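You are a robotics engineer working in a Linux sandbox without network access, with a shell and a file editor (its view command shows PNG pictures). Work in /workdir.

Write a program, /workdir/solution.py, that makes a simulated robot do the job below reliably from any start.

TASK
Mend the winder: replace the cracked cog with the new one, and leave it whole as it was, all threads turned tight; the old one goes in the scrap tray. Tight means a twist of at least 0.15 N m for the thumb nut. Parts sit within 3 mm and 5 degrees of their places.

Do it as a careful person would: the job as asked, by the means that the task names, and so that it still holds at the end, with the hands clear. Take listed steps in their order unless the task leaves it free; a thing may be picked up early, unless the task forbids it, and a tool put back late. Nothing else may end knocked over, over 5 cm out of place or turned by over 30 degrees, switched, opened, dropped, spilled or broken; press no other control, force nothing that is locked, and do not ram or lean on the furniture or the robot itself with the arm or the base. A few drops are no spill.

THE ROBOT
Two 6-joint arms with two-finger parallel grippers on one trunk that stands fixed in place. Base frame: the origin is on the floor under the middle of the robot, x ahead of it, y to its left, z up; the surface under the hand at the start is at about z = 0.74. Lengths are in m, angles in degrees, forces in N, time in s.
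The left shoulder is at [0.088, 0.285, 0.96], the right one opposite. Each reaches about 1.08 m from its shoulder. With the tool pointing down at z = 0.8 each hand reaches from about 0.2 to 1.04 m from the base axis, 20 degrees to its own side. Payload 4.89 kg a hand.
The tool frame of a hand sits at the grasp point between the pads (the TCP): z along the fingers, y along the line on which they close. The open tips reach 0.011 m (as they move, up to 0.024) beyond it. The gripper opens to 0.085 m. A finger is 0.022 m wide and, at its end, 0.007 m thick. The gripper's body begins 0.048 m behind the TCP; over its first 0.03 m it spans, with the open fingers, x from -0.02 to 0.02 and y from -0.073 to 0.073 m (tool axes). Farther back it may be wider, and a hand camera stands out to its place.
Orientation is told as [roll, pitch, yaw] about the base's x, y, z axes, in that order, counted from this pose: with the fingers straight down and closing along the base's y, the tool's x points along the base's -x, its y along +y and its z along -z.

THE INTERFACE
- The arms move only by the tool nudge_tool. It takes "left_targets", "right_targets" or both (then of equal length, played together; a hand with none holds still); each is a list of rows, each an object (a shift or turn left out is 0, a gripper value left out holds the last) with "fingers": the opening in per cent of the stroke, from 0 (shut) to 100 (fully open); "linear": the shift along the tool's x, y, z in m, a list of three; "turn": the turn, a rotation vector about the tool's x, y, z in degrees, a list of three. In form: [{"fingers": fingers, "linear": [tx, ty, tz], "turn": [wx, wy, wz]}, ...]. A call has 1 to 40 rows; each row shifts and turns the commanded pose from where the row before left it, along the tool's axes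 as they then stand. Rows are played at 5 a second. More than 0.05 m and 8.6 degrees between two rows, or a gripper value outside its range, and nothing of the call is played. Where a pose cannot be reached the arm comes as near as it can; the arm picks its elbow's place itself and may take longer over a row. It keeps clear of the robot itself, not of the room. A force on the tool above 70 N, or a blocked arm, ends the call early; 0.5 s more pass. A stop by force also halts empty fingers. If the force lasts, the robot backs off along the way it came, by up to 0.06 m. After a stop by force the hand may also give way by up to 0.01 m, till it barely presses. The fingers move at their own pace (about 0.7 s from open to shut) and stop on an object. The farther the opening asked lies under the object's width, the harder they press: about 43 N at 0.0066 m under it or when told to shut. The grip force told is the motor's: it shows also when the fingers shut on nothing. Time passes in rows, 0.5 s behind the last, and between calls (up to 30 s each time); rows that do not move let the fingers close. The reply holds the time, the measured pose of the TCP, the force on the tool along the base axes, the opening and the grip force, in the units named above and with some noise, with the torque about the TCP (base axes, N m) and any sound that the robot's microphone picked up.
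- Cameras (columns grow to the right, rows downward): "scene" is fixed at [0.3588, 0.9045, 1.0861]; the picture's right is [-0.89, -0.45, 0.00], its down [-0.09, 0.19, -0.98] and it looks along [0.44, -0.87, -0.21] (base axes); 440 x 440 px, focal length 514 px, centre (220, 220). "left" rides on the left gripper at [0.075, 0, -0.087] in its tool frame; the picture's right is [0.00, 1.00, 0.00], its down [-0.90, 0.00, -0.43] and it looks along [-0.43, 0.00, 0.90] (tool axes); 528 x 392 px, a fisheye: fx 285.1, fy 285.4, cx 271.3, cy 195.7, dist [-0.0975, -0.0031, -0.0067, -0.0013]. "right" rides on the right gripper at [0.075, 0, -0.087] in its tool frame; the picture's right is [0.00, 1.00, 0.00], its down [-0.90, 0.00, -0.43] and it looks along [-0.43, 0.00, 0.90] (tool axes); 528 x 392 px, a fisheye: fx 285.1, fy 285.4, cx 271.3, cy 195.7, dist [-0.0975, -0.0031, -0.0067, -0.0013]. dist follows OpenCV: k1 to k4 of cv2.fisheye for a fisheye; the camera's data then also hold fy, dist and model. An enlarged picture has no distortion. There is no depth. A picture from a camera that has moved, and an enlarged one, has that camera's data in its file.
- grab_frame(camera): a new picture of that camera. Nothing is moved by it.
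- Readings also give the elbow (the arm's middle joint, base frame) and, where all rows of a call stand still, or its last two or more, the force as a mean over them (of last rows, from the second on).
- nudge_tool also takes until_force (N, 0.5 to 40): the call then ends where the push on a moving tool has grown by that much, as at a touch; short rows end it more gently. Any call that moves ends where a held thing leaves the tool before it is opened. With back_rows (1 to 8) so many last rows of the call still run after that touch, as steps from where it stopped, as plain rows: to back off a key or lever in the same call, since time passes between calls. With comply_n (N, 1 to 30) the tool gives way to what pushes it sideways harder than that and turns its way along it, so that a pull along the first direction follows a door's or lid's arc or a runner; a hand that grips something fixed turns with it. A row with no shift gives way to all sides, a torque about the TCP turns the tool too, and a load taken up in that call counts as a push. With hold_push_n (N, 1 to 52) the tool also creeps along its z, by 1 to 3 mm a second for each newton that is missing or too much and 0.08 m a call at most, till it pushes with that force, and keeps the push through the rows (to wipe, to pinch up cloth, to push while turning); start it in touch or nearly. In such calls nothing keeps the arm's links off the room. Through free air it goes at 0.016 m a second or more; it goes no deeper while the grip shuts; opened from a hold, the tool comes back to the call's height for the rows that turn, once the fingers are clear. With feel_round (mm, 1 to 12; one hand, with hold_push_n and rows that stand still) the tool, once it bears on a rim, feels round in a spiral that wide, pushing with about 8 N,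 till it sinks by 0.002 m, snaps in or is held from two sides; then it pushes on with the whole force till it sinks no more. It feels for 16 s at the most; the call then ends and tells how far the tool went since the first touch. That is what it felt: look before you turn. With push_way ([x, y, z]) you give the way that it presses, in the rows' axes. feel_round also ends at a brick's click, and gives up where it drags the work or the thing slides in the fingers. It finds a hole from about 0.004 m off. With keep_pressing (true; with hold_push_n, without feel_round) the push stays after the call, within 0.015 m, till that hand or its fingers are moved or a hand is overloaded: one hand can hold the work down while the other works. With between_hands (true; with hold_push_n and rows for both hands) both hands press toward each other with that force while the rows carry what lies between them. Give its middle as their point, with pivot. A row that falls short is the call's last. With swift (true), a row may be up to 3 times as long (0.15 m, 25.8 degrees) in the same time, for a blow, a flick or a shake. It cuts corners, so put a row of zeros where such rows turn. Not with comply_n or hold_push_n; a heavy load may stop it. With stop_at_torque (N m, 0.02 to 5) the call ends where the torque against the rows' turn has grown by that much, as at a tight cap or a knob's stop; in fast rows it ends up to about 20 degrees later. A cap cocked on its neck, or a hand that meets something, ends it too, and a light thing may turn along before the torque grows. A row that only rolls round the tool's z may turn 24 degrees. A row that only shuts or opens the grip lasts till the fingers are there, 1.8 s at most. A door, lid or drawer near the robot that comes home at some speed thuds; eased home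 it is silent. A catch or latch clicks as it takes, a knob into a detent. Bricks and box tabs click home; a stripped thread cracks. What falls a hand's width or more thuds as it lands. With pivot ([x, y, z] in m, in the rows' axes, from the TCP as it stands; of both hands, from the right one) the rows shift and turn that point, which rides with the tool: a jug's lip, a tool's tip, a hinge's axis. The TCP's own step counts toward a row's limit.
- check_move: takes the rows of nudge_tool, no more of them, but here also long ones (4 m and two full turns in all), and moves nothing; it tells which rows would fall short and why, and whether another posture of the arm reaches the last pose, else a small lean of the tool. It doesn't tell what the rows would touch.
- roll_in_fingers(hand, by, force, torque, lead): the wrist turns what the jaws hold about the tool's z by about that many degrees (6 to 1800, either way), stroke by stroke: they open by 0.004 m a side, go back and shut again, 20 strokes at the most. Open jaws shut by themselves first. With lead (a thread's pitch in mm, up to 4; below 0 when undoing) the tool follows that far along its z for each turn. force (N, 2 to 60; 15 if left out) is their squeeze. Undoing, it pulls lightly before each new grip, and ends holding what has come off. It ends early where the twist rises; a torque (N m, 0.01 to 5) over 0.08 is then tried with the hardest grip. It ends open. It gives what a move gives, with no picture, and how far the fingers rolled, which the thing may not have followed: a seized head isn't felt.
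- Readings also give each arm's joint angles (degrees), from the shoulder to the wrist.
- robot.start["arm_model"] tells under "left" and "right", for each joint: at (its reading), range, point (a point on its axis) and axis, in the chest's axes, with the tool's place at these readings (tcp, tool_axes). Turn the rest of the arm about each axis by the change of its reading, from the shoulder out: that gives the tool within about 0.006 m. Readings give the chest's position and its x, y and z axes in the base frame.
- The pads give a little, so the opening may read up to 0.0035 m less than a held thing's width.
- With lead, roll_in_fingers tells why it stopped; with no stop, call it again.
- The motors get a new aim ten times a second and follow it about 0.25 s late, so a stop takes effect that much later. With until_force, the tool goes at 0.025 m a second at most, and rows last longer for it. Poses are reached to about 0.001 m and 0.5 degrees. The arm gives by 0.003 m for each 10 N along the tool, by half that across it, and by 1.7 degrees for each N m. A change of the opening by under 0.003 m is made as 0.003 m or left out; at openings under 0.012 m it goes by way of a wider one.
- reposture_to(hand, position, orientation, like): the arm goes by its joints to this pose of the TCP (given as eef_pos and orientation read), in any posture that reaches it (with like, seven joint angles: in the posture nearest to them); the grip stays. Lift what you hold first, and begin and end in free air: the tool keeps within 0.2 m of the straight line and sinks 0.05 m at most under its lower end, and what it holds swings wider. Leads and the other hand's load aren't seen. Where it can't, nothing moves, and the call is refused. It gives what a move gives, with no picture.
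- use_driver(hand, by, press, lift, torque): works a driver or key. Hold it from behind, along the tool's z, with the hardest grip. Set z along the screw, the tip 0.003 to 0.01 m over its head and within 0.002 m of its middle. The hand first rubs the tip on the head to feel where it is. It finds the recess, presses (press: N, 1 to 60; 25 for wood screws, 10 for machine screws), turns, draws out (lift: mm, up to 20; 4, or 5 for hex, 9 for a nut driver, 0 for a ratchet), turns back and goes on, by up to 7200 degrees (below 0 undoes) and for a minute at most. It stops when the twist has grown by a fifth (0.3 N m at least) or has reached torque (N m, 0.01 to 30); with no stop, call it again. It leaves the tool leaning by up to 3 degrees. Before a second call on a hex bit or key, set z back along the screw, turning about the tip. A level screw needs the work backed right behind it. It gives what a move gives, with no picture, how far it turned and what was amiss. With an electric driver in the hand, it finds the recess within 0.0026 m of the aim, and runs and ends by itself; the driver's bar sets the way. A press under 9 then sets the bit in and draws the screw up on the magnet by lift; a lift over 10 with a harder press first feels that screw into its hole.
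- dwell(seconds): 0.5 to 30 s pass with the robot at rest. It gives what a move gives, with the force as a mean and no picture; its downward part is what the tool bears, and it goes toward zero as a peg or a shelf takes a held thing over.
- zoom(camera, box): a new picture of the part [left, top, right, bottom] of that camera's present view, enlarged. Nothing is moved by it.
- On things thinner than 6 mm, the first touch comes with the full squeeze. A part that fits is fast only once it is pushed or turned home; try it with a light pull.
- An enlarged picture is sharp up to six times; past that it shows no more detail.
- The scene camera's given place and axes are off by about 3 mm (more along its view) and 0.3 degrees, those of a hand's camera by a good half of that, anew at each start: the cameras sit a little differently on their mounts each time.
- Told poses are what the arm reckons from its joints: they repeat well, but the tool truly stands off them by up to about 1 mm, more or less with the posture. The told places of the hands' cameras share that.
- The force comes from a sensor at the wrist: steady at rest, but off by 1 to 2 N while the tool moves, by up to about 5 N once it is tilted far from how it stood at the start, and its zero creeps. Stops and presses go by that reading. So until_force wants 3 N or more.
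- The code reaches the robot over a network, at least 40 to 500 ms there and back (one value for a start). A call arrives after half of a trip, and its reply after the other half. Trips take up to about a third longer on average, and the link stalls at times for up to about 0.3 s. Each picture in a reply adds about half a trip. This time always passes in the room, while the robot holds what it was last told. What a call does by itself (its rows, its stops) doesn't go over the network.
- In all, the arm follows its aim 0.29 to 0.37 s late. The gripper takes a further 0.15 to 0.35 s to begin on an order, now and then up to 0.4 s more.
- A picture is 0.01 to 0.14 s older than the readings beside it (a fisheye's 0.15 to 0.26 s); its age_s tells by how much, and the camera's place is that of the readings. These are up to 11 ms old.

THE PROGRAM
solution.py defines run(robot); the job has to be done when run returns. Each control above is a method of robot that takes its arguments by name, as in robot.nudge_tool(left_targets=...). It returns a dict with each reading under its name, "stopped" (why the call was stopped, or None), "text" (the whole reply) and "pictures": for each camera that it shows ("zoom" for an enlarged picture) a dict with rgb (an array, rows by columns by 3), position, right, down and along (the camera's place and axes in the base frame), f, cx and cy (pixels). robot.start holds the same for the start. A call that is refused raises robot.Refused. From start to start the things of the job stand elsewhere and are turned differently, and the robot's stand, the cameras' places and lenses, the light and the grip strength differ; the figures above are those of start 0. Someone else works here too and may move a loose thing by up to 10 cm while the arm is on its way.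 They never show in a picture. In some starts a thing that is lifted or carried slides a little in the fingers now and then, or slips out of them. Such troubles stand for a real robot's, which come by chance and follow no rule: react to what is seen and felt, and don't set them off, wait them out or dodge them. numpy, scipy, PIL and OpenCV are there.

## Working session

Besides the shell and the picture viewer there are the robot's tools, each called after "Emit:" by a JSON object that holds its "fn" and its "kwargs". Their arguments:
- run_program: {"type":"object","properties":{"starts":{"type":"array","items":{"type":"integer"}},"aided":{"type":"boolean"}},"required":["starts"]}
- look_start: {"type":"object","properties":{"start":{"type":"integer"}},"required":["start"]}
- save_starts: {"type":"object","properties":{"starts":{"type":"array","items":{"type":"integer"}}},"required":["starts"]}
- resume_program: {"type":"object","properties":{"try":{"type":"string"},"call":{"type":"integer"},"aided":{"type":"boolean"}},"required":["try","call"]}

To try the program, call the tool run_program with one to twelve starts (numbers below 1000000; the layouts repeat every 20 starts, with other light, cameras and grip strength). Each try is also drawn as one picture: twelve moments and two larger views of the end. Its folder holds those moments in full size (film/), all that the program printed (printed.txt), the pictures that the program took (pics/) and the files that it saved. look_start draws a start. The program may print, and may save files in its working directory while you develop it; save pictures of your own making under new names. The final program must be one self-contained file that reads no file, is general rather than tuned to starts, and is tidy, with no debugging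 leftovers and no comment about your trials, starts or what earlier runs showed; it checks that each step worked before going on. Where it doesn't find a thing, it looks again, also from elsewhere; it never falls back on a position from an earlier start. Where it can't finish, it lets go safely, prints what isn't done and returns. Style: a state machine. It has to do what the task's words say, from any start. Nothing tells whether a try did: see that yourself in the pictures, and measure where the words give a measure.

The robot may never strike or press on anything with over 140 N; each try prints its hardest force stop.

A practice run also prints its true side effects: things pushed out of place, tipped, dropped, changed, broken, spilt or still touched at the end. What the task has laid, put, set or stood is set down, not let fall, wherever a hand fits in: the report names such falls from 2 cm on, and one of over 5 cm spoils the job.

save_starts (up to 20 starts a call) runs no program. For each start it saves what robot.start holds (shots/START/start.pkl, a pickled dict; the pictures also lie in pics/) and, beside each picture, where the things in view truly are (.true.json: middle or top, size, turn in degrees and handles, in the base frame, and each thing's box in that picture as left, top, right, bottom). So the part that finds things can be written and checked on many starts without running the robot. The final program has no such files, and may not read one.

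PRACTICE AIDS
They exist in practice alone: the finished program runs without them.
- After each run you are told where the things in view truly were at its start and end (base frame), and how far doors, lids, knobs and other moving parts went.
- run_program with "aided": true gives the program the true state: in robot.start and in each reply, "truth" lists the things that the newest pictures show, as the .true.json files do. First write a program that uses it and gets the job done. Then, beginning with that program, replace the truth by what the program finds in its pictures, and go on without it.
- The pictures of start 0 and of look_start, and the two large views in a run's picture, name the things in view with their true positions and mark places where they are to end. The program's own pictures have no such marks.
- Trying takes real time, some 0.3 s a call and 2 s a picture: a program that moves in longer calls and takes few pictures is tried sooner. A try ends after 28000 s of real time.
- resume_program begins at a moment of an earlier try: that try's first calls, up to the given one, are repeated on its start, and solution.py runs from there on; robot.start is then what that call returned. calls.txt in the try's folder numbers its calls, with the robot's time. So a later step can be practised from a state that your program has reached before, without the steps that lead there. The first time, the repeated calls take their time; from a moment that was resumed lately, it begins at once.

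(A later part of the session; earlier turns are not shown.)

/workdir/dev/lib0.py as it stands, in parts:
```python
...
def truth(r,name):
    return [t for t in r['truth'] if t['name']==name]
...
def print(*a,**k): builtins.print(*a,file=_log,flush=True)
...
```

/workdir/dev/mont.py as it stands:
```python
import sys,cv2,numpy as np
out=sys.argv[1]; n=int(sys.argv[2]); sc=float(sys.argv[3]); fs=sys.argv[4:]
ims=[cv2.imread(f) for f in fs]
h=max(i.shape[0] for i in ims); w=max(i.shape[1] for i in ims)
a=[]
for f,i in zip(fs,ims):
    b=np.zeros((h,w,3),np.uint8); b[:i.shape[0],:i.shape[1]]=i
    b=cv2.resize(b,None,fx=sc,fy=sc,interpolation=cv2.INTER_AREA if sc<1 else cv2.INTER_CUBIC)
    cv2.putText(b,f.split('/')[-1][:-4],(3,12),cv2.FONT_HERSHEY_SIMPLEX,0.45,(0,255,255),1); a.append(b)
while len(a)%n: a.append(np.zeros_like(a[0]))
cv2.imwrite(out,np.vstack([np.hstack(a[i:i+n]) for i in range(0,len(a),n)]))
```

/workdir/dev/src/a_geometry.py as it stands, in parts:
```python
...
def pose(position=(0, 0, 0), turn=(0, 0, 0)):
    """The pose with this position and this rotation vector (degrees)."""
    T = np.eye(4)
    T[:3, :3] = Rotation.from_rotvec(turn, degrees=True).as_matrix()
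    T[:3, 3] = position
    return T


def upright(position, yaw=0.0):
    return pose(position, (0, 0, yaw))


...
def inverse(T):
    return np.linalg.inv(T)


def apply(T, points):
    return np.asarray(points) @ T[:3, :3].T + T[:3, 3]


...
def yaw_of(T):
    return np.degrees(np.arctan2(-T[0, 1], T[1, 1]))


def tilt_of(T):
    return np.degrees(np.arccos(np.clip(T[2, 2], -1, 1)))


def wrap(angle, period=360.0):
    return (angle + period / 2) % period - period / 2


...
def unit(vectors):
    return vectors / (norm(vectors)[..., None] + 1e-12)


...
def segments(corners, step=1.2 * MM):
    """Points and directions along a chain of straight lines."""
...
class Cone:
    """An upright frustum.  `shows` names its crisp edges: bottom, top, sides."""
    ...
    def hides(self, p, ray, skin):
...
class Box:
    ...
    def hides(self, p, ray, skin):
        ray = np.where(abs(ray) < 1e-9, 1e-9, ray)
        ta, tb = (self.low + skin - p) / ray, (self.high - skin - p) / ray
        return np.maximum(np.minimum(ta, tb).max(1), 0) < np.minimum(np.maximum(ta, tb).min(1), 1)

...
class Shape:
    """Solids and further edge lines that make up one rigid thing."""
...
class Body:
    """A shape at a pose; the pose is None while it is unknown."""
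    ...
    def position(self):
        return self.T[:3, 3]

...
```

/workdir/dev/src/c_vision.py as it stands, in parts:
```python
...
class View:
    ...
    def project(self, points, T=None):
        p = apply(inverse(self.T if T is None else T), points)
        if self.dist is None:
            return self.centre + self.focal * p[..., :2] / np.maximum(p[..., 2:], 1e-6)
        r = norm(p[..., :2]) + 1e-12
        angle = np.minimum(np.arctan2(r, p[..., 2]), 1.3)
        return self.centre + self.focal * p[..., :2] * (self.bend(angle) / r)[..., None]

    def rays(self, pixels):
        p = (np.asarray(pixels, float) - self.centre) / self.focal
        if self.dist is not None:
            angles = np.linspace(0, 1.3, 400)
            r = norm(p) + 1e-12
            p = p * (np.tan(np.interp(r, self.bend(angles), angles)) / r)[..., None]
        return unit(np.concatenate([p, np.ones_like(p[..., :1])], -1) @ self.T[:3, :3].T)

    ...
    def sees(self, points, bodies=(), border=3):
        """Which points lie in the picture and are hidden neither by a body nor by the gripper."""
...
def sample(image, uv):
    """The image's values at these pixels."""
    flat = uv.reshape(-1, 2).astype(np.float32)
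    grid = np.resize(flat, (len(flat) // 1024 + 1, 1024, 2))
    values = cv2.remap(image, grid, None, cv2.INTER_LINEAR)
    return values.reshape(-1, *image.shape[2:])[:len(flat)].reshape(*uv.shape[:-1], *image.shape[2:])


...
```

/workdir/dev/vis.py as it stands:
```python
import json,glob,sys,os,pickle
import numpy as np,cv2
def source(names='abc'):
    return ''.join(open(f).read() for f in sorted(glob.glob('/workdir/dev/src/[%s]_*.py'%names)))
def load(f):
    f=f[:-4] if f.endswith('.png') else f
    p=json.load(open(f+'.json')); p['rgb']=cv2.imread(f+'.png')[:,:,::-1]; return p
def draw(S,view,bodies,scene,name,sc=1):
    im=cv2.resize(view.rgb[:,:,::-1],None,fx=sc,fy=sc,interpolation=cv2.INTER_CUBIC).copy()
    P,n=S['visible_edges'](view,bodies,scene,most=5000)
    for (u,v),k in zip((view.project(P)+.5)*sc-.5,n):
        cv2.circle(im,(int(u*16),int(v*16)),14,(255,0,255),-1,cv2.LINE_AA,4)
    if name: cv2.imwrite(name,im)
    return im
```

Emit:
{"fn": "run_program", "kwargs": {"starts": [10,11,12,13,14,15,16,17,18,19], "aided": true}}

```text
start 10: the program ran to its end; ended at 33 s after 25 calls; force stops 0; side effects: none; picture: runs/018_start10/film.png
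truly, at the start (base frame, m): large gear middle [0.65, 0.24, 0.785], turned -90.0 degrees; cog middle [0.561, -0.034, 0.761], turned -178.0 degrees; gear cover middle [0.65, 0.21, 0.78], turned -90.0 degrees; yarn core middle [0.65, 0.162, 0.841], turned -90.0 degrees; thumb nut middle [0.65, 0.317, 0.79], turned -90.0 degrees; thumb nut middle [0.65, 0.104, 0.79], turned -90.0 degrees; crank middle [0.65, 0.257, 0.819], turned -90.0 degrees; scrap top [0.731, -0.074, 0.744], turned 122.0 degrees; scrap tray middle [0.731, -0.074, 0.752], turned 122.0 degrees; winder base middle [0.653, 0.193, 0.811], turned -90.0 degrees
truly, at the end (base frame, m): large gear middle [0.65, 0.24, 0.785], turned -90.0 degrees; cog middle [0.561, -0.034, 0.761], turned -178.0 degrees; gear cover middle [0.65, 0.21, 0.78], turned -90.0 degrees; yarn core middle [0.65, 0.162, 0.841], turned -90.0 degrees; thumb nut middle [0.65, 0.317, 0.79], turned -90.0 degrees; thumb nut middle [0.65, 0.104, 0.79], turned -90.0 degrees; crank middle [0.65, 0.257, 0.819], turned -90.0 degrees; scrap top [0.731, -0.074, 0.744], turned 122.0 degrees; scrap tray middle [0.731, -0.074, 0.752], turned 122.0 degrees; winder base middle [0.653, 0.193, 0.811], turned -90.0 degrees; leaflet middle [0.963, 0.092, 0.873], turned -80.0 degrees

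start 11: the program ran to its end; ended at 33 s after 25 calls; force stops 0; side effects: none; picture: runs/018_start11/film.png
truly, at the start (base frame, m): large gear middle [0.75, 0.14, 0.785], turned -90.0 degrees; cog middle [0.63, -0.111, 0.761], turned 146.0 degrees; gear cover middle [0.75, 0.11, 0.78], turned -90.0 degrees; yarn core middle [0.75, 0.062, 0.841], turned -90.0 degrees; thumb nut middle [0.75, 0.217, 0.79], turned -90.0 degrees; thumb nut middle [0.75, 0.004, 0.79], turned -90.0 degrees; crank middle [0.75, 0.157, 0.819], turned -90.0 degrees; cracked cog middle [0.75, 0.062, 0.785], turned -90.0 degrees; scrap top [0.8, -0.163, 0.744], turned 179.0 degrees; scrap tray middle [0.8, -0.163, 0.752], turned 179.0 degrees; winder base middle [0.753, 0.093, 0.811], turned -90.0 degrees
truly, at the end (base frame, m): large gear middle [0.75, 0.14, 0.785], turned -90.0 degrees; cog middle [0.63, -0.111, 0.761], turned 146.0 degrees; gear cover middle [0.75, 0.11, 0.78], turned -90.0 degrees; yarn core middle [0.75, 0.062, 0.841], turned -90.0 degrees; thumb nut middle [0.75, 0.217, 0.79], turned -90.0 degrees; thumb nut middle [0.75, 0.004, 0.79], turned -90.0 degrees; crank middle [0.75, 0.157, 0.819], turned -90.0 degrees; cracked cog middle [0.75, 0.062, 0.785], turned -90.0 degrees; scrap top [0.8, -0.163, 0.744], turned 179.0 degrees; scrap tray middle [0.8, -0.163, 0.752], turned 179.0 degrees; winder base middle [0.753, 0.093, 0.811], turned -90.0 degrees

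start 12: the program ran to its end; ended at 38 s after 25 calls; force stops 0; side effects: none; picture: runs/018_start12/film.png
truly, at the start (base frame, m): large gear middle [0.75, 0.14, 0.785], turned -90.0 degrees; cog middle [0.641, -0.177, 0.761], turned -18.0 degrees; gear cover middle [0.75, 0.11, 0.78], turned -90.0 degrees; yarn core middle [0.75, 0.062, 0.841], turned -90.0 degrees; thumb nut middle [0.75, 0.217, 0.79], turned -90.0 degrees; thumb nut middle [0.75, 0.004, 0.79], turned -90.0 degrees; crank middle [0.75, 0.157, 0.819], turned -90.0 degrees; cracked cog middle [0.75, 0.062, 0.785], turned -90.0 degrees; scrap top [0.747, -0.18, 0.744], turned 1.0 degrees; scrap tray middle [0.747, -0.18, 0.752], turned 1.0 degrees; winder base middle [0.753, 0.093, 0.811], turned -90.0 degrees
truly, at the end (base frame, m): large gear middle [0.75, 0.14, 0.785], turned -90.0 degrees; cog middle [0.641, -0.177, 0.761], turned -18.0 degrees; gear cover middle [0.75, 0.11, 0.78], turned -90.0 degrees; yarn core middle [0.75, 0.062, 0.841], turned -90.0 degrees; thumb nut middle [0.75, 0.217, 0.79], turned -90.0 degrees; thumb nut middle [0.75, 0.004, 0.79], turned -90.0 degrees; crank middle [0.75, 0.157, 0.819], turned -90.0 degrees; cracked cog middle [0.75, 0.062, 0.785], turned -90.0 degrees; scrap top [0.747, -0.18, 0.744], turned 1.0 degrees; scrap tray middle [0.747, -0.18, 0.752], turned 1.0 degrees; winder base middle [0.753, 0.093, 0.811], turned -90.0 degrees; leaflet middle [0.963, 0.113, 0.873], turned -82.0 degrees

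start 13: the program ran to its end; ended at 33 s after 25 calls; force stops 0; side effects: none; picture: runs/018_start13/film.png
truly, at the start (base frame, m): large gear middle [0.65, 0.14, 0.785], turned -90.0 degrees; cog middle [0.678, -0.156, 0.761], turned 171.0 degrees; gear cover middle [0.65, 0.11, 0.78], turned -90.0 degrees; yarn core middle [0.65, 0.062, 0.841], turned -90.0 degrees; thumb nut middle [0.65, 0.217, 0.79], turned -90.0 degrees; thumb nut middle [0.65, 0.004, 0.79], turned -90.0 degrees; crank middle [0.65, 0.157, 0.819], turned -90.0 degrees; cracked cog middle [0.65, 0.062, 0.785], turned -90.0 degrees; scrap top [0.554, -0.209, 0.744], turned -41.0 degrees; scrap tray middle [0.554, -0.209, 0.752], turned -41.0 degrees; winder base middle [0.653, 0.093, 0.811], turned -90.0 degrees; leaflet middle [0.89, 0.109, 0.873], turned -76.0 degrees
truly, at the end (base frame, m): large gear middle [0.65, 0.14, 0.785], turned -90.0 degrees; cog middle [0.678, -0.156, 0.761], turned 171.0 degrees; gear cover middle [0.65, 0.11, 0.78], turned -90.0 degrees; yarn core middle [0.65, 0.062, 0.841], turned -90.0 degrees; thumb nut middle [0.65, 0.217, 0.79], turned -90.0 degrees; thumb nut middle [0.65, 0.004, 0.79], turned -90.0 degrees; crank middle [0.65, 0.157, 0.819], turned -90.0 degrees; cracked cog middle [0.65, 0.062, 0.785], turned -90.0 degrees; scrap top [0.554, -0.209, 0.744], turned -41.0 degrees; scrap tray middle [0.554, -0.209, 0.752], turned -41.0 degrees; winder base middle [0.653, 0.093, 0.811], turned -90.0 degrees; leaflet middle [0.89, 0.109, 0.873], turned -76.0 degrees

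start 14: the program ran to its end; ended at 37 s after 25 calls; force stops 0; side effects: none; picture: runs/018_start14/film.png
truly, at the start (base frame, m): large gear middle [0.75, 0.29, 0.785], turned -90.0 degrees; cog middle [0.689, -0.097, 0.761], turned 41.0 degrees; gear cover middle [0.75, 0.261, 0.78], turned -90.0 degrees; yarn core middle [0.75, 0.212, 0.841], turned -90.0 degrees; thumb nut middle [0.75, 0.367, 0.79], turned -90.0 degrees; thumb nut middle [0.75, 0.154, 0.79], turned -90.0 degrees; crank middle [0.75, 0.308, 0.819], turned -90.0 degrees; cracked cog middle [0.75, 0.212, 0.785], turned -90.0 degrees; scrap top [0.91, -0.113, 0.744], turned -78.0 degrees; winder base middle [0.753, 0.243, 0.811], turned -90.0 degrees; scrap tray middle [0.91, -0.113, 0.752], turned -78.0 degrees
truly, at the end (base frame, m): large gear middle [0.75, 0.29, 0.785], turned -90.0 degrees; cog middle [0.689, -0.097, 0.761], turned 41.0 degrees; gear cover middle [0.75, 0.261, 0.78], turned -90.0 degrees; yarn core middle [0.75, 0.212, 0.841], turned -90.0 degrees; thumb nut middle [0.75, 0.367, 0.79], turned -90.0 degrees; thumb nut middle [0.75, 0.154, 0.79], turned -90.0 degrees; crank middle [0.75, 0.308, 0.819], turned -90.0 degrees; cracked cog middle [0.75, 0.212, 0.785], turned -90.0 degrees; scrap top [0.91, -0.113, 0.744], turned -78.0 degrees; scrap tray middle [0.91, -0.113, 0.752], turned -78.0 degrees; winder base middle [0.753, 0.243, 0.811], turned -90.0 degrees

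start 15: the program ran to its end; ended at 28 s after 25 calls; force stops 0; side effects: none; picture: runs/018_start15/film.png
truly, at the start (base frame, m): large gear middle [0.65, 0.09, 0.785], turned -90.0 degrees; cog middle [0.628, -0.148, 0.761], turned -66.0 degrees; gear cover middle [0.65, 0.06, 0.78], turned -90.0 degrees; yarn core middle [0.65, 0.012, 0.841], turned -90.0 degrees; thumb nut middle [0.65, 0.167, 0.79], turned -90.0 degrees; thumb nut middle [0.65, -0.046, 0.79], turned -90.0 degrees; crank middle [0.65, 0.107, 0.819], turned -90.0 degrees; scrap top [0.739, -0.323, 0.744], turned -96.0 degrees; winder base middle [0.653, 0.043, 0.811], turned -90.0 degrees; scrap tray middle [0.739, -0.323, 0.752], turned -96.0 degrees
truly, at the end (base frame, m): large gear middle [0.65, 0.09, 0.785], turned -90.0 degrees; cog middle [0.628, -0.148, 0.761], turned -66.0 degrees; gear cover middle [0.65, 0.06, 0.78], turned -90.0 degrees; yarn core middle [0.65, 0.012, 0.841], turned -90.0 degrees; thumb nut middle [0.65, 0.167, 0.79], turned -90.0 degrees; thumb nut middle [0.65, -0.046, 0.79], turned -90.0 degrees; crank middle [0.65, 0.107, 0.819], turned -90.0 degrees; scrap top [0.739, -0.323, 0.744], turned -96.0 degrees; winder base middle [0.653, 0.043, 0.811], turned -90.0 degrees; scrap tray middle [0.739, -0.323, 0.752], turned -96.0 degrees; leaflet middle [0.909, -0.015, 0.873], turned -82.0 degrees

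start 16: the program ran to its end; ended at 30 s after 25 calls; force stops 0; side effects: none; picture: runs/018_start16/film.png
truly, at the start (base frame, m): large gear middle [0.65, 0.14, 0.785], turned -90.0 degrees; cog middle [0.497, -0.062, 0.761], turned -28.0 degrees; gear cover middle [0.65, 0.11, 0.78], turned -90.0 degrees; yarn core middle [0.65, 0.062, 0.841], turned -90.0 degrees; thumb nut middle [0.65, 0.217, 0.79], turned -90.0 degrees; thumb nut middle [0.65, 0.004, 0.79], turned -90.0 degrees; crank middle [0.65, 0.157, 0.819], turned -90.0 degrees; cracked cog middle [0.65, 0.062, 0.785], turned -90.0 degrees; scrap top [0.614, -0.145, 0.744], turned -15.0 degrees; scrap tray middle [0.614, -0.145, 0.752], turned -15.0 degrees; winder base middle [0.653, 0.093, 0.811], turned -90.0 degrees
truly, at the end (base frame, m): large gear middle [0.65, 0.14, 0.785], turned -90.0 degrees; cog middle [0.497, -0.062, 0.761], turned -28.0 degrees; gear cover middle [0.65, 0.11, 0.78], turned -90.0 degrees; yarn core middle [0.65, 0.062, 0.841], turned -90.0 degrees; thumb nut middle [0.65, 0.217, 0.79], turned -90.0 degrees; thumb nut middle [0.65, 0.004, 0.79], turned -90.0 degrees; crank middle [0.65, 0.157, 0.819], turned -90.0 degrees; cracked cog middle [0.65, 0.062, 0.785], turned -90.0 degrees; scrap top [0.614, -0.145, 0.744], turned -15.0 degrees; scrap tray middle [0.614, -0.145, 0.752], turned -15.0 degrees; winder base middle [0.653, 0.093, 0.811], turned -90.0 degrees

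start 17: the program ran to its end; ended at 33 s after 25 calls; force stops 0; side effects: none; picture: runs/018_start17/film.png
truly, at the start (base frame, m): large gear middle [0.7, 0.29, 0.785], turned -90.0 degrees; cog middle [0.759, -0.008, 0.761], turned 104.0 degrees; gear cover middle [0.7, 0.261, 0.78], turned -90.0 degrees; yarn core middle [0.7, 0.212, 0.841], turned -90.0 degrees; thumb nut middle [0.7, 0.367, 0.79], turned -90.0 degrees; thumb nut middle [0.7, 0.154, 0.79], turned -90.0 degrees; crank middle [0.7, 0.308, 0.819], turned -90.0 degrees; cracked cog middle [0.7, 0.212, 0.785], turned -90.0 degrees; scrap top [0.648, 0.009, 0.744], turned 77.0 degrees; scrap tray middle [0.648, 0.009, 0.752], turned 77.0 degrees; winder base middle [0.703, 0.243, 0.811], turned -90.0 degrees
truly, at the end (base frame, m): large gear middle [0.7, 0.29, 0.785], turned -90.0 degrees; cog middle [0.759, -0.008, 0.761], turned 104.0 degrees; gear cover middle [0.7, 0.261, 0.78], turned -90.0 degrees; yarn core middle [0.7, 0.212, 0.841], turned -90.0 degrees; thumb nut middle [0.7, 0.367, 0.79], turned -90.0 degrees; thumb nut middle [0.7, 0.154, 0.79], turned -90.0 degrees; crank middle [0.7, 0.308, 0.819], turned -90.0 degrees; cracked cog middle [0.7, 0.212, 0.785], turned -90.0 degrees; scrap top [0.648, 0.009, 0.744], turned 77.0 degrees; scrap tray middle [0.648, 0.009, 0.752], turned 77.0 degrees; winder base middle [0.703, 0.243, 0.811], turned -90.0 degrees; leaflet middle [0.993, 0.234, 0.873], turned -90.0 degrees

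start 18: the program ran to its end; ended at 30 s after 25 calls; force stops 0; side effects: none; picture: runs/018_start18/film.png
truly, at the start (base frame, m): large gear middle [0.7, 0.14, 0.785], turned -90.0 degrees; cog middle [0.72, -0.113, 0.761], turned -129.0 degrees; gear cover middle [0.7, 0.11, 0.78], turned -90.0 degrees; yarn core middle [0.7, 0.062, 0.841], turned -90.0 degrees; thumb nut middle [0.7, 0.217, 0.79], turned -90.0 degrees; thumb nut middle [0.7, 0.004, 0.79], turned -90.0 degrees; crank middle [0.7, 0.157, 0.819], turned -90.0 degrees; cracked cog middle [0.7, 0.062, 0.785], turned -90.0 degrees; scrap top [0.641, -0.23, 0.744], turned -78.0 degrees; scrap tray middle [0.641, -0.23, 0.752], turned -78.0 degrees; winder base middle [0.703, 0.093, 0.811], turned -90.0 degrees
truly, at the end (base frame, m): large gear middle [0.7, 0.14, 0.785], turned -90.0 degrees; cog middle [0.72, -0.113, 0.761], turned -129.0 degrees; gear cover middle [0.7, 0.11, 0.78], turned -90.0 degrees; yarn core middle [0.7, 0.062, 0.841], turned -90.0 degrees; thumb nut middle [0.7, 0.217, 0.79], turned -90.0 degrees; thumb nut middle [0.7, 0.004, 0.79], turned -90.0 degrees; crank middle [0.7, 0.157, 0.819], turned -90.0 degrees; cracked cog middle [0.7, 0.062, 0.785], turned -90.0 degrees; scrap top [0.641, -0.23, 0.744], turned -78.0 degrees; scrap tray middle [0.641, -0.23, 0.752], turned -78.0 degrees; winder base middle [0.703, 0.093, 0.811], turned -90.0 degrees; leaflet middle [1.02, 0.021, 0.873], turned -75.0 degrees

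start 19: the program ran to its end; ended at 34 s after 25 calls; force stops 0; side effects: none; picture: runs/018_start19/film.png
truly, at the start (base frame, m): large gear middle [0.65, 0.29, 0.785], turned -90.0 degrees; cog middle [0.527, 0.119, 0.761], turned -41.0 degrees; gear cover middle [0.65, 0.26, 0.78], turned -90.0 degrees; yarn core middle [0.65, 0.212, 0.841], turned -90.0 degrees; thumb nut middle [0.65, 0.367, 0.79], turned -90.0 degrees; thumb nut middle [0.65, 0.154, 0.79], turned -90.0 degrees; crank middle [0.65, 0.307, 0.819], turned -90.0 degrees; cracked cog middle [0.65, 0.212, 0.785], turned -90.0 degrees; scrap top [0.639, -0.103, 0.744], turned 164.0 degrees; scrap tray middle [0.639, -0.103, 0.752], turned 164.0 degrees; winder base middle [0.653, 0.243, 0.811], turned -90.0 degrees
truly, at the end (base frame, m): large gear middle [0.65, 0.29, 0.785], turned -90.0 degrees; cog middle [0.527, 0.119, 0.761], turned -41.0 degrees; gear cover middle [0.65, 0.26, 0.78], turned -90.0 degrees; yarn core middle [0.65, 0.212, 0.841], turned -90.0 degrees; thumb nut middle [0.65, 0.367, 0.79], turned -90.0 degrees; thumb nut middle [0.65, 0.154, 0.79], turned -90.0 degrees; crank middle [0.65, 0.307, 0.819], turned -90.0 degrees; cracked cog middle [0.65, 0.212, 0.785], turned -90.0 degrees; scrap top [0.639, -0.103, 0.744], turned 164.0 degrees; winder base middle [0.653, 0.243, 0.811], turned -90.0 degrees; scrap tray middle [0.639, -0.103, 0.752], turned 164.0 degrees
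```

```bash
cd /workdir; mkdir -p /tmp/s; for s in $(seq 0 19); do d=$(ls -d runs/01[78]_start$s); ln -sfn /workdir/$d out/sv$s; cp $d/o1w.png /tmp/s/s$s.png; done; python3 dev/mont.py out/m.png 5 0.72 /tmp/s/s{0..19}.png
```

```text
(no output)
```

View /workdir/out/m.png

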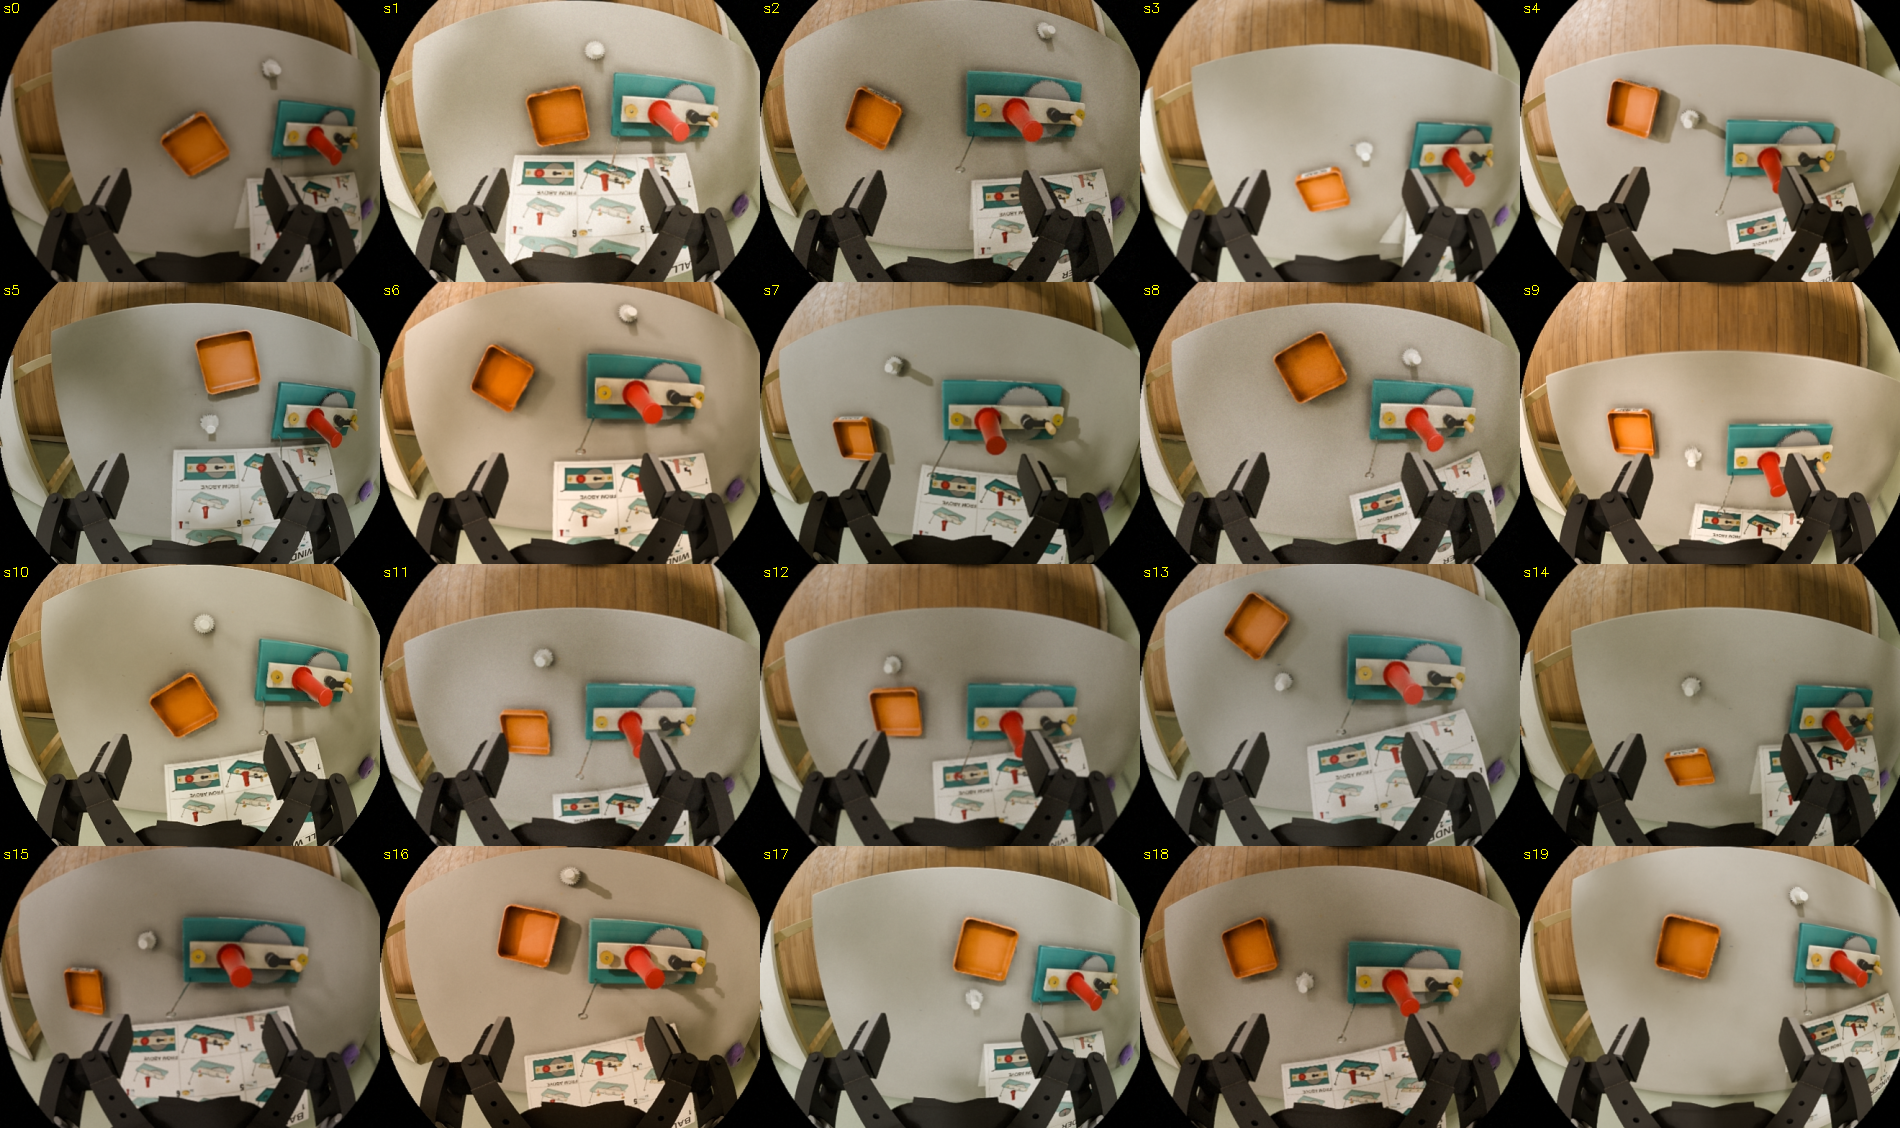

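```bash
cd /workdir; cat >> dev/vis.py <<'EOF'
def tool_of(p):
    from scipy.spatial.transform import Rotation
    T=np.eye(4); T[:3,:3]=Rotation.from_euler('xyz',p['ori'],degrees=True).as_matrix()@np.diag([-1,1,-1]); T[:3,3]=p['pos']; return T
def mkview(S,f,M=np.eye(4)):
    p=load(f); v=S['View'](p,M,S['Body']('g',S['gripper_shape'](p['w']),tool_of(p))); v.truth=p.get('truth'); return v
def true_bodies(S,s):
    tr=json.load(open(f'/workdir/out/sv{s}/truth.json')); up=S['upright']; Body=S['Body']
    W=up([*tr['gear cover']['centre'][:2],0.74])
    def B(n,sh,y,z): return Body(n,sh,W@S['pose']([0,y*1e-3,z*1e-3]))
    bs=[B('base',S['BASE'],0,0),B('gear',S['GEAR'],30,24),B('old',S['cog_shape']('yellow'),-48.4,24),B('cover',S['COVER'],0,36),B('n1',S['NUT'],106.5,45),B('n2',S['NUT'],-106.5,45),B('core',S['CORE'],-48.4,54),B('crank',S['CRANK'],30,55)]
    bs.append(Body('new',S['cog_shape']('white'),up([*tr['cog']['centre'][:2],0.74],tr['cog']['yaw']+90)))
    bs.append(Body('tray',S['TRAY'],up([*tr['scrap tray']['centre'][:2],0.74],tr['scrap tray']['yaw'])))
    return {b.name:b for b in bs},tr
EOF
cat > /tmp/t3.py <<'EOF'
import sys; sys.path.insert(0,'dev')
from vis import *
exec(source()); S=globals()
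from collections import defaultdict
st=defaultdict(list)
for s in range(20):
    bs,tr=true_bodies(S,s); L=list(bs.values())
    for n in ('o0','o1','c1','c0'):
        v=mkview(S,f'out/sv{s}/{n}w')
        img=cv2.GaussianBlur(v.rgb.astype(np.float32),(0,0),0.8)
        g=np.stack(np.meshgrid(np.arange(-.2,.08,.01),np.arange(-.4,.4,.01),[0]),-1).reshape(-1,3)+bs['base'].position
        ok=v.sees(g,L); tab=sample(img,v.project(g[ok])); w=np.median(tab,0)
        hsv=cv2.cvtColor(img/w,cv2.COLOR_RGB2HSV)
        st['table'].append(sample(hsv,v.project(g[ok])))
        g=g-[0.32,0,0]; g=g[g[:,0]<bs['base'].position[0]-0.28]; ok=v.sees(g,L)
        if ok.sum()>5: st['floor'].append(sample(hsv,v.project(g[ok])))
        for b in L:
            P=b.points; ok=v.sees(P,L)
            for d in np.array([[1,0,0],[-1,0,0],[0,1,0],[0,-1,0]])*0.0025:
                Q=P+d@v.T[:3,:3].T; Q=Q+unit(Q-v.eye)*0.02; ok&=b.hides(Q,v.eye)
            for c in set(b.shape.colours):
                k=ok&(b.shape.colours==c)
                if k.sum()>3: st[b.name+':'+c].append(sample(hsv,v.project(P[k])))
for k,a in st.items():
    med=np.array([np.median(np.column_stack([wrap(x[:,0]-60)+60,x[:,1:]]),0) for x in a]); x=np.vstack(a); x[:,0]=wrap(x[:,0]-60)+60
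    print(f'{k:14s}','H',np.percentile(x[:,0],[5,50,95]).round(0),'S',np.percentile(x[:,1],[5,50,95]).round(2),'V',np.percentile(x[:,2],[5,50,95]).round(2),'| per-view medians',med.min(0).round(2),med.max(0).round(2))
EOF
python3 /tmp/t3.py
```

```text
table          H [-88.  79. 233.] S [0.01 0.04 0.15] V [0.74 1.01 1.22] | per-view medians [5.146e+01 2.000e-02 1.000e+00] [1.844e+02 7.000e-02 1.010e+00]
floor          H [26. 32. 46.] S [0.2  0.42 0.69] V [0.1  1.02 1.18] | per-view medians [-10.49   0.07   0.7 ] [35.56  0.61  1.21]
base:          H [-84. 134. 232.] S [0.01 0.07 0.63] V [0.51 0.9  1.2 ] | per-view medians [3.339e+01 2.000e-02 6.100e-01] [222.24   0.56   1.1 ]
base:teal      H [154. 185. 191.] S [0.24 0.52 0.67] V [0.32 0.72 1.01] | per-view medians [174.36   0.39   0.48] [187.81   0.62   0.88]
gear:          H [ 31. 180. 231.] S [0.01 0.07 0.24] V [0.34 0.75 1.06] | per-view medians [5.105e+01 3.000e-02 4.800e-01] [2.2448e+02 1.7000e-01 1.0200e+00]
cover:cream    H [-92.  40. 224.] S [0.01 0.08 0.4 ] V [0.67 1.09 1.28] | per-view medians [2.254e+01 2.000e-02 8.200e-01] [47.09  0.27  1.23]
n1:yellow      H [44. 48. 50.] S [0.43 0.71 0.9 ] V [0.8  1.03 1.19] | per-view medians [40.67  0.32  0.8 ] [49.94  0.9   1.18]
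n2:yellow      H [42. 45. 48.] S [0.39 0.6  0.85] V [0.89 1.12 1.27] | per-view medians [41.26  0.4   1.01] [48.64  0.87  1.3 ]
core:red       H [ 6. 11. 15.] S [0.46 0.85 0.99] V [0.57 0.99 1.28] | per-view medians [7.22 0.62 0.66] [13.35  0.98  1.24]
crank:black    H [ 28.  46. 106.] S [0.03 0.12 0.33] V [0.21 0.3  0.64] | per-view medians [3.487e+01 3.000e-02 1.900e-01] [119.94   0.31   0.42]
crank:tan      H [30. 37. 41.] S [0.16 0.35 0.58] V [0.57 1.13 1.35] | per-view medians [27.09  0.11  0.89] [46.14  0.58  1.39]
new:white      H [ 49. 216. 228.] S [0.02 0.08 0.16] V [0.69 1.15 1.57] | per-view medians [4.044e+01 3.000e-02 2.100e-01] [227.74   0.37   1.59]
tray:orange    H [22. 29. 33.] S [0.4  0.93 1.  ] V [0.52 1.08 1.38] | per-view medians [23.96  0.34  0.36] [31.46  0.99  1.36]
```

```bash
cd /workdir; cat > /tmp/t4.py <<'EOF'
import sys; sys.path.insert(0,'dev')
from vis import *
exec(source()); S=globals()
M=pose([0,0.00026,-0.0004],[0,.18,-.06])
def tri(obs):
    A=np.zeros((3,3));b=np.zeros(3)
    for v,uv in obs:
        d=v.rays(np.array(uv,float)); Q=np.eye(3)-np.outer(d,d); A+=Q;b+=Q@v.eye
    return np.linalg.solve(A,b)
R='runs/016_start1/'
V={n:mkview(S,R+n,M) for n in ('wire_11z','wire_12z','pin_10z','leaf_34w','leaf_35w')}
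W=upright([0.65015,0.16071,0.74],0.35)
for n,a,b in (('foot',(289,168),(296,303)),('eye',(246,399),(231,328))):
    print(n,apply(inverse(W),tri([(V['wire_11z'],a),(V['wire_12z'],b)]))*1e3)
# leaflet
for tilt in (0,):
    L=420
    sheet=Shape([Box((0,300),(-210,210),(-2,0),'t')],step=0.03)
    b=Body('l',sheet,upright([0.768,0.023,0.741])@pose(turn=(0,-60,0)))
    vs=[V['leaf_34w'],V['leaf_35w']]
    print(fit(vs,[b],[],[10,10,1,0,10,3],reaches=(12,10,8,6,5,4,3,2,2)),b.position,tilt_of(b.T),yaw_of(b.T))
    ims=[draw(S,v,[b],[],None,1.3) for v in vs]
    g=np.stack(np.meshgrid(np.arange(-230,230),np.arange(330,-20,-1)),-1)*MM
    P=apply(b.T,np.dstack([g[...,1],-g[...,0],0*g[...,0]]))
    r=sample(vs[0].rgb,vs[0].project(P))[:,:,::-1]; r=cv2.resize(r,None,fx=ims[0].shape[0]/350,fy=ims[0].shape[0]/350)
    cv2.imwrite('out/m.png',np.hstack(ims+[r[:ims[0].shape[0]]])); print(ims[0].shape)
base=Body('b',Shape([Cone(2,2,z-3,z+3,x,y,'t') for x,y,z in segments(np.array([[57,-126,22],[57,-126,52],[65,-151,130]])*MM,6*MM)[:,:3]/MM]),W)
cv2.imwrite('out/m2.png',np.hstack([draw(S,V[n],[base],[],None,1) for n in ('wire_11z','wire_12z','pin_10z')]))
EOF
python3 /tmp/t4.py; grep -n -i "pull\|pop\|free" runs/011_start1/log.txt | head -20;  grep -h -i "pop" runs/010_start*/log.txt | cut -c1-220 | head
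```

```text
foot [  54.42689169 -122.14285611   27.68544711]
eye [  70.26939315 -150.05777481  130.64309024]
0.984251968503937 [0.76552162 0.0228651  0.74376084] 59.69403484138672 0.440319415565617
(510, 686, 3)
14: pull t 160.9 pos [0.6493, 0.2682, 0.8181] [0.3, -0.2, 90.1] F [-1.4, 1.7, 0.2] M [0.15, 0.07, -0.05] w 0.0248 40.4 stop stopped in row 4 (left hand): the force on the tool changed by as much as was asked; the commanded pose now lies on the row's line, as far along as the tool got
19: pull t 170.6 pos [0.6501, 0.2682, 0.8156] [-0.2, -0.4, 89.7] F [0.0, -1.0, 0.3] M [-0.05, -0.04, -0.03] w 0.0248 40.3 stop stopped in row 3 (left hand): the force on the tool changed by as much as was asked; the commanded pose now lies on the row's line, as far along as the tool got
24: pull t 180.1 pos [0.6503, 0.2667, 0.8197] [0.0, -0.3, 89.9] F [0.0, -0.5, -0.6] M [0.08, 0.01, -0.02] w 0.0248 41.1 stop None
34: pull t 270.3 pos [0.6492, 0.0524, 0.8184] [0.2, -0.1, 90.4] F [0.9, -0.4, 0.5] M [-0.03, 0.2, 0.02] w 0.0248 40.3 stop stopped in row 3 (left hand): the force on the tool changed by as much as was asked; the commanded pose now lies on the row's line, as far along as the tool got
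39: pull t 280.0 pos [0.6494, 0.052, 0.8155] [0.1, 0.1, 89.7] F [-0.7, -4.5, -0.2] M [-0.06, 0.24, -0.02] w 0.0248 41.2 stop stopped in row 3 (left hand): the force on the tool changed by as much as was asked; the commanded pose now lies on the row's line, as far along as the tool got
44: pull t 289.8 pos [0.6513, 0.0562, 0.8201] [-0.3, -0.1, 90.3] F [0.4, -0.3, -1.0] M [0.05, 0.05, -0.01] w 0.0232 40.7 stop None
crank 0 0 held 1.6 d [ -1.6  29.9 -37.9] tilt 71 yaw -91.0 w 0.0259 heard: pop
```

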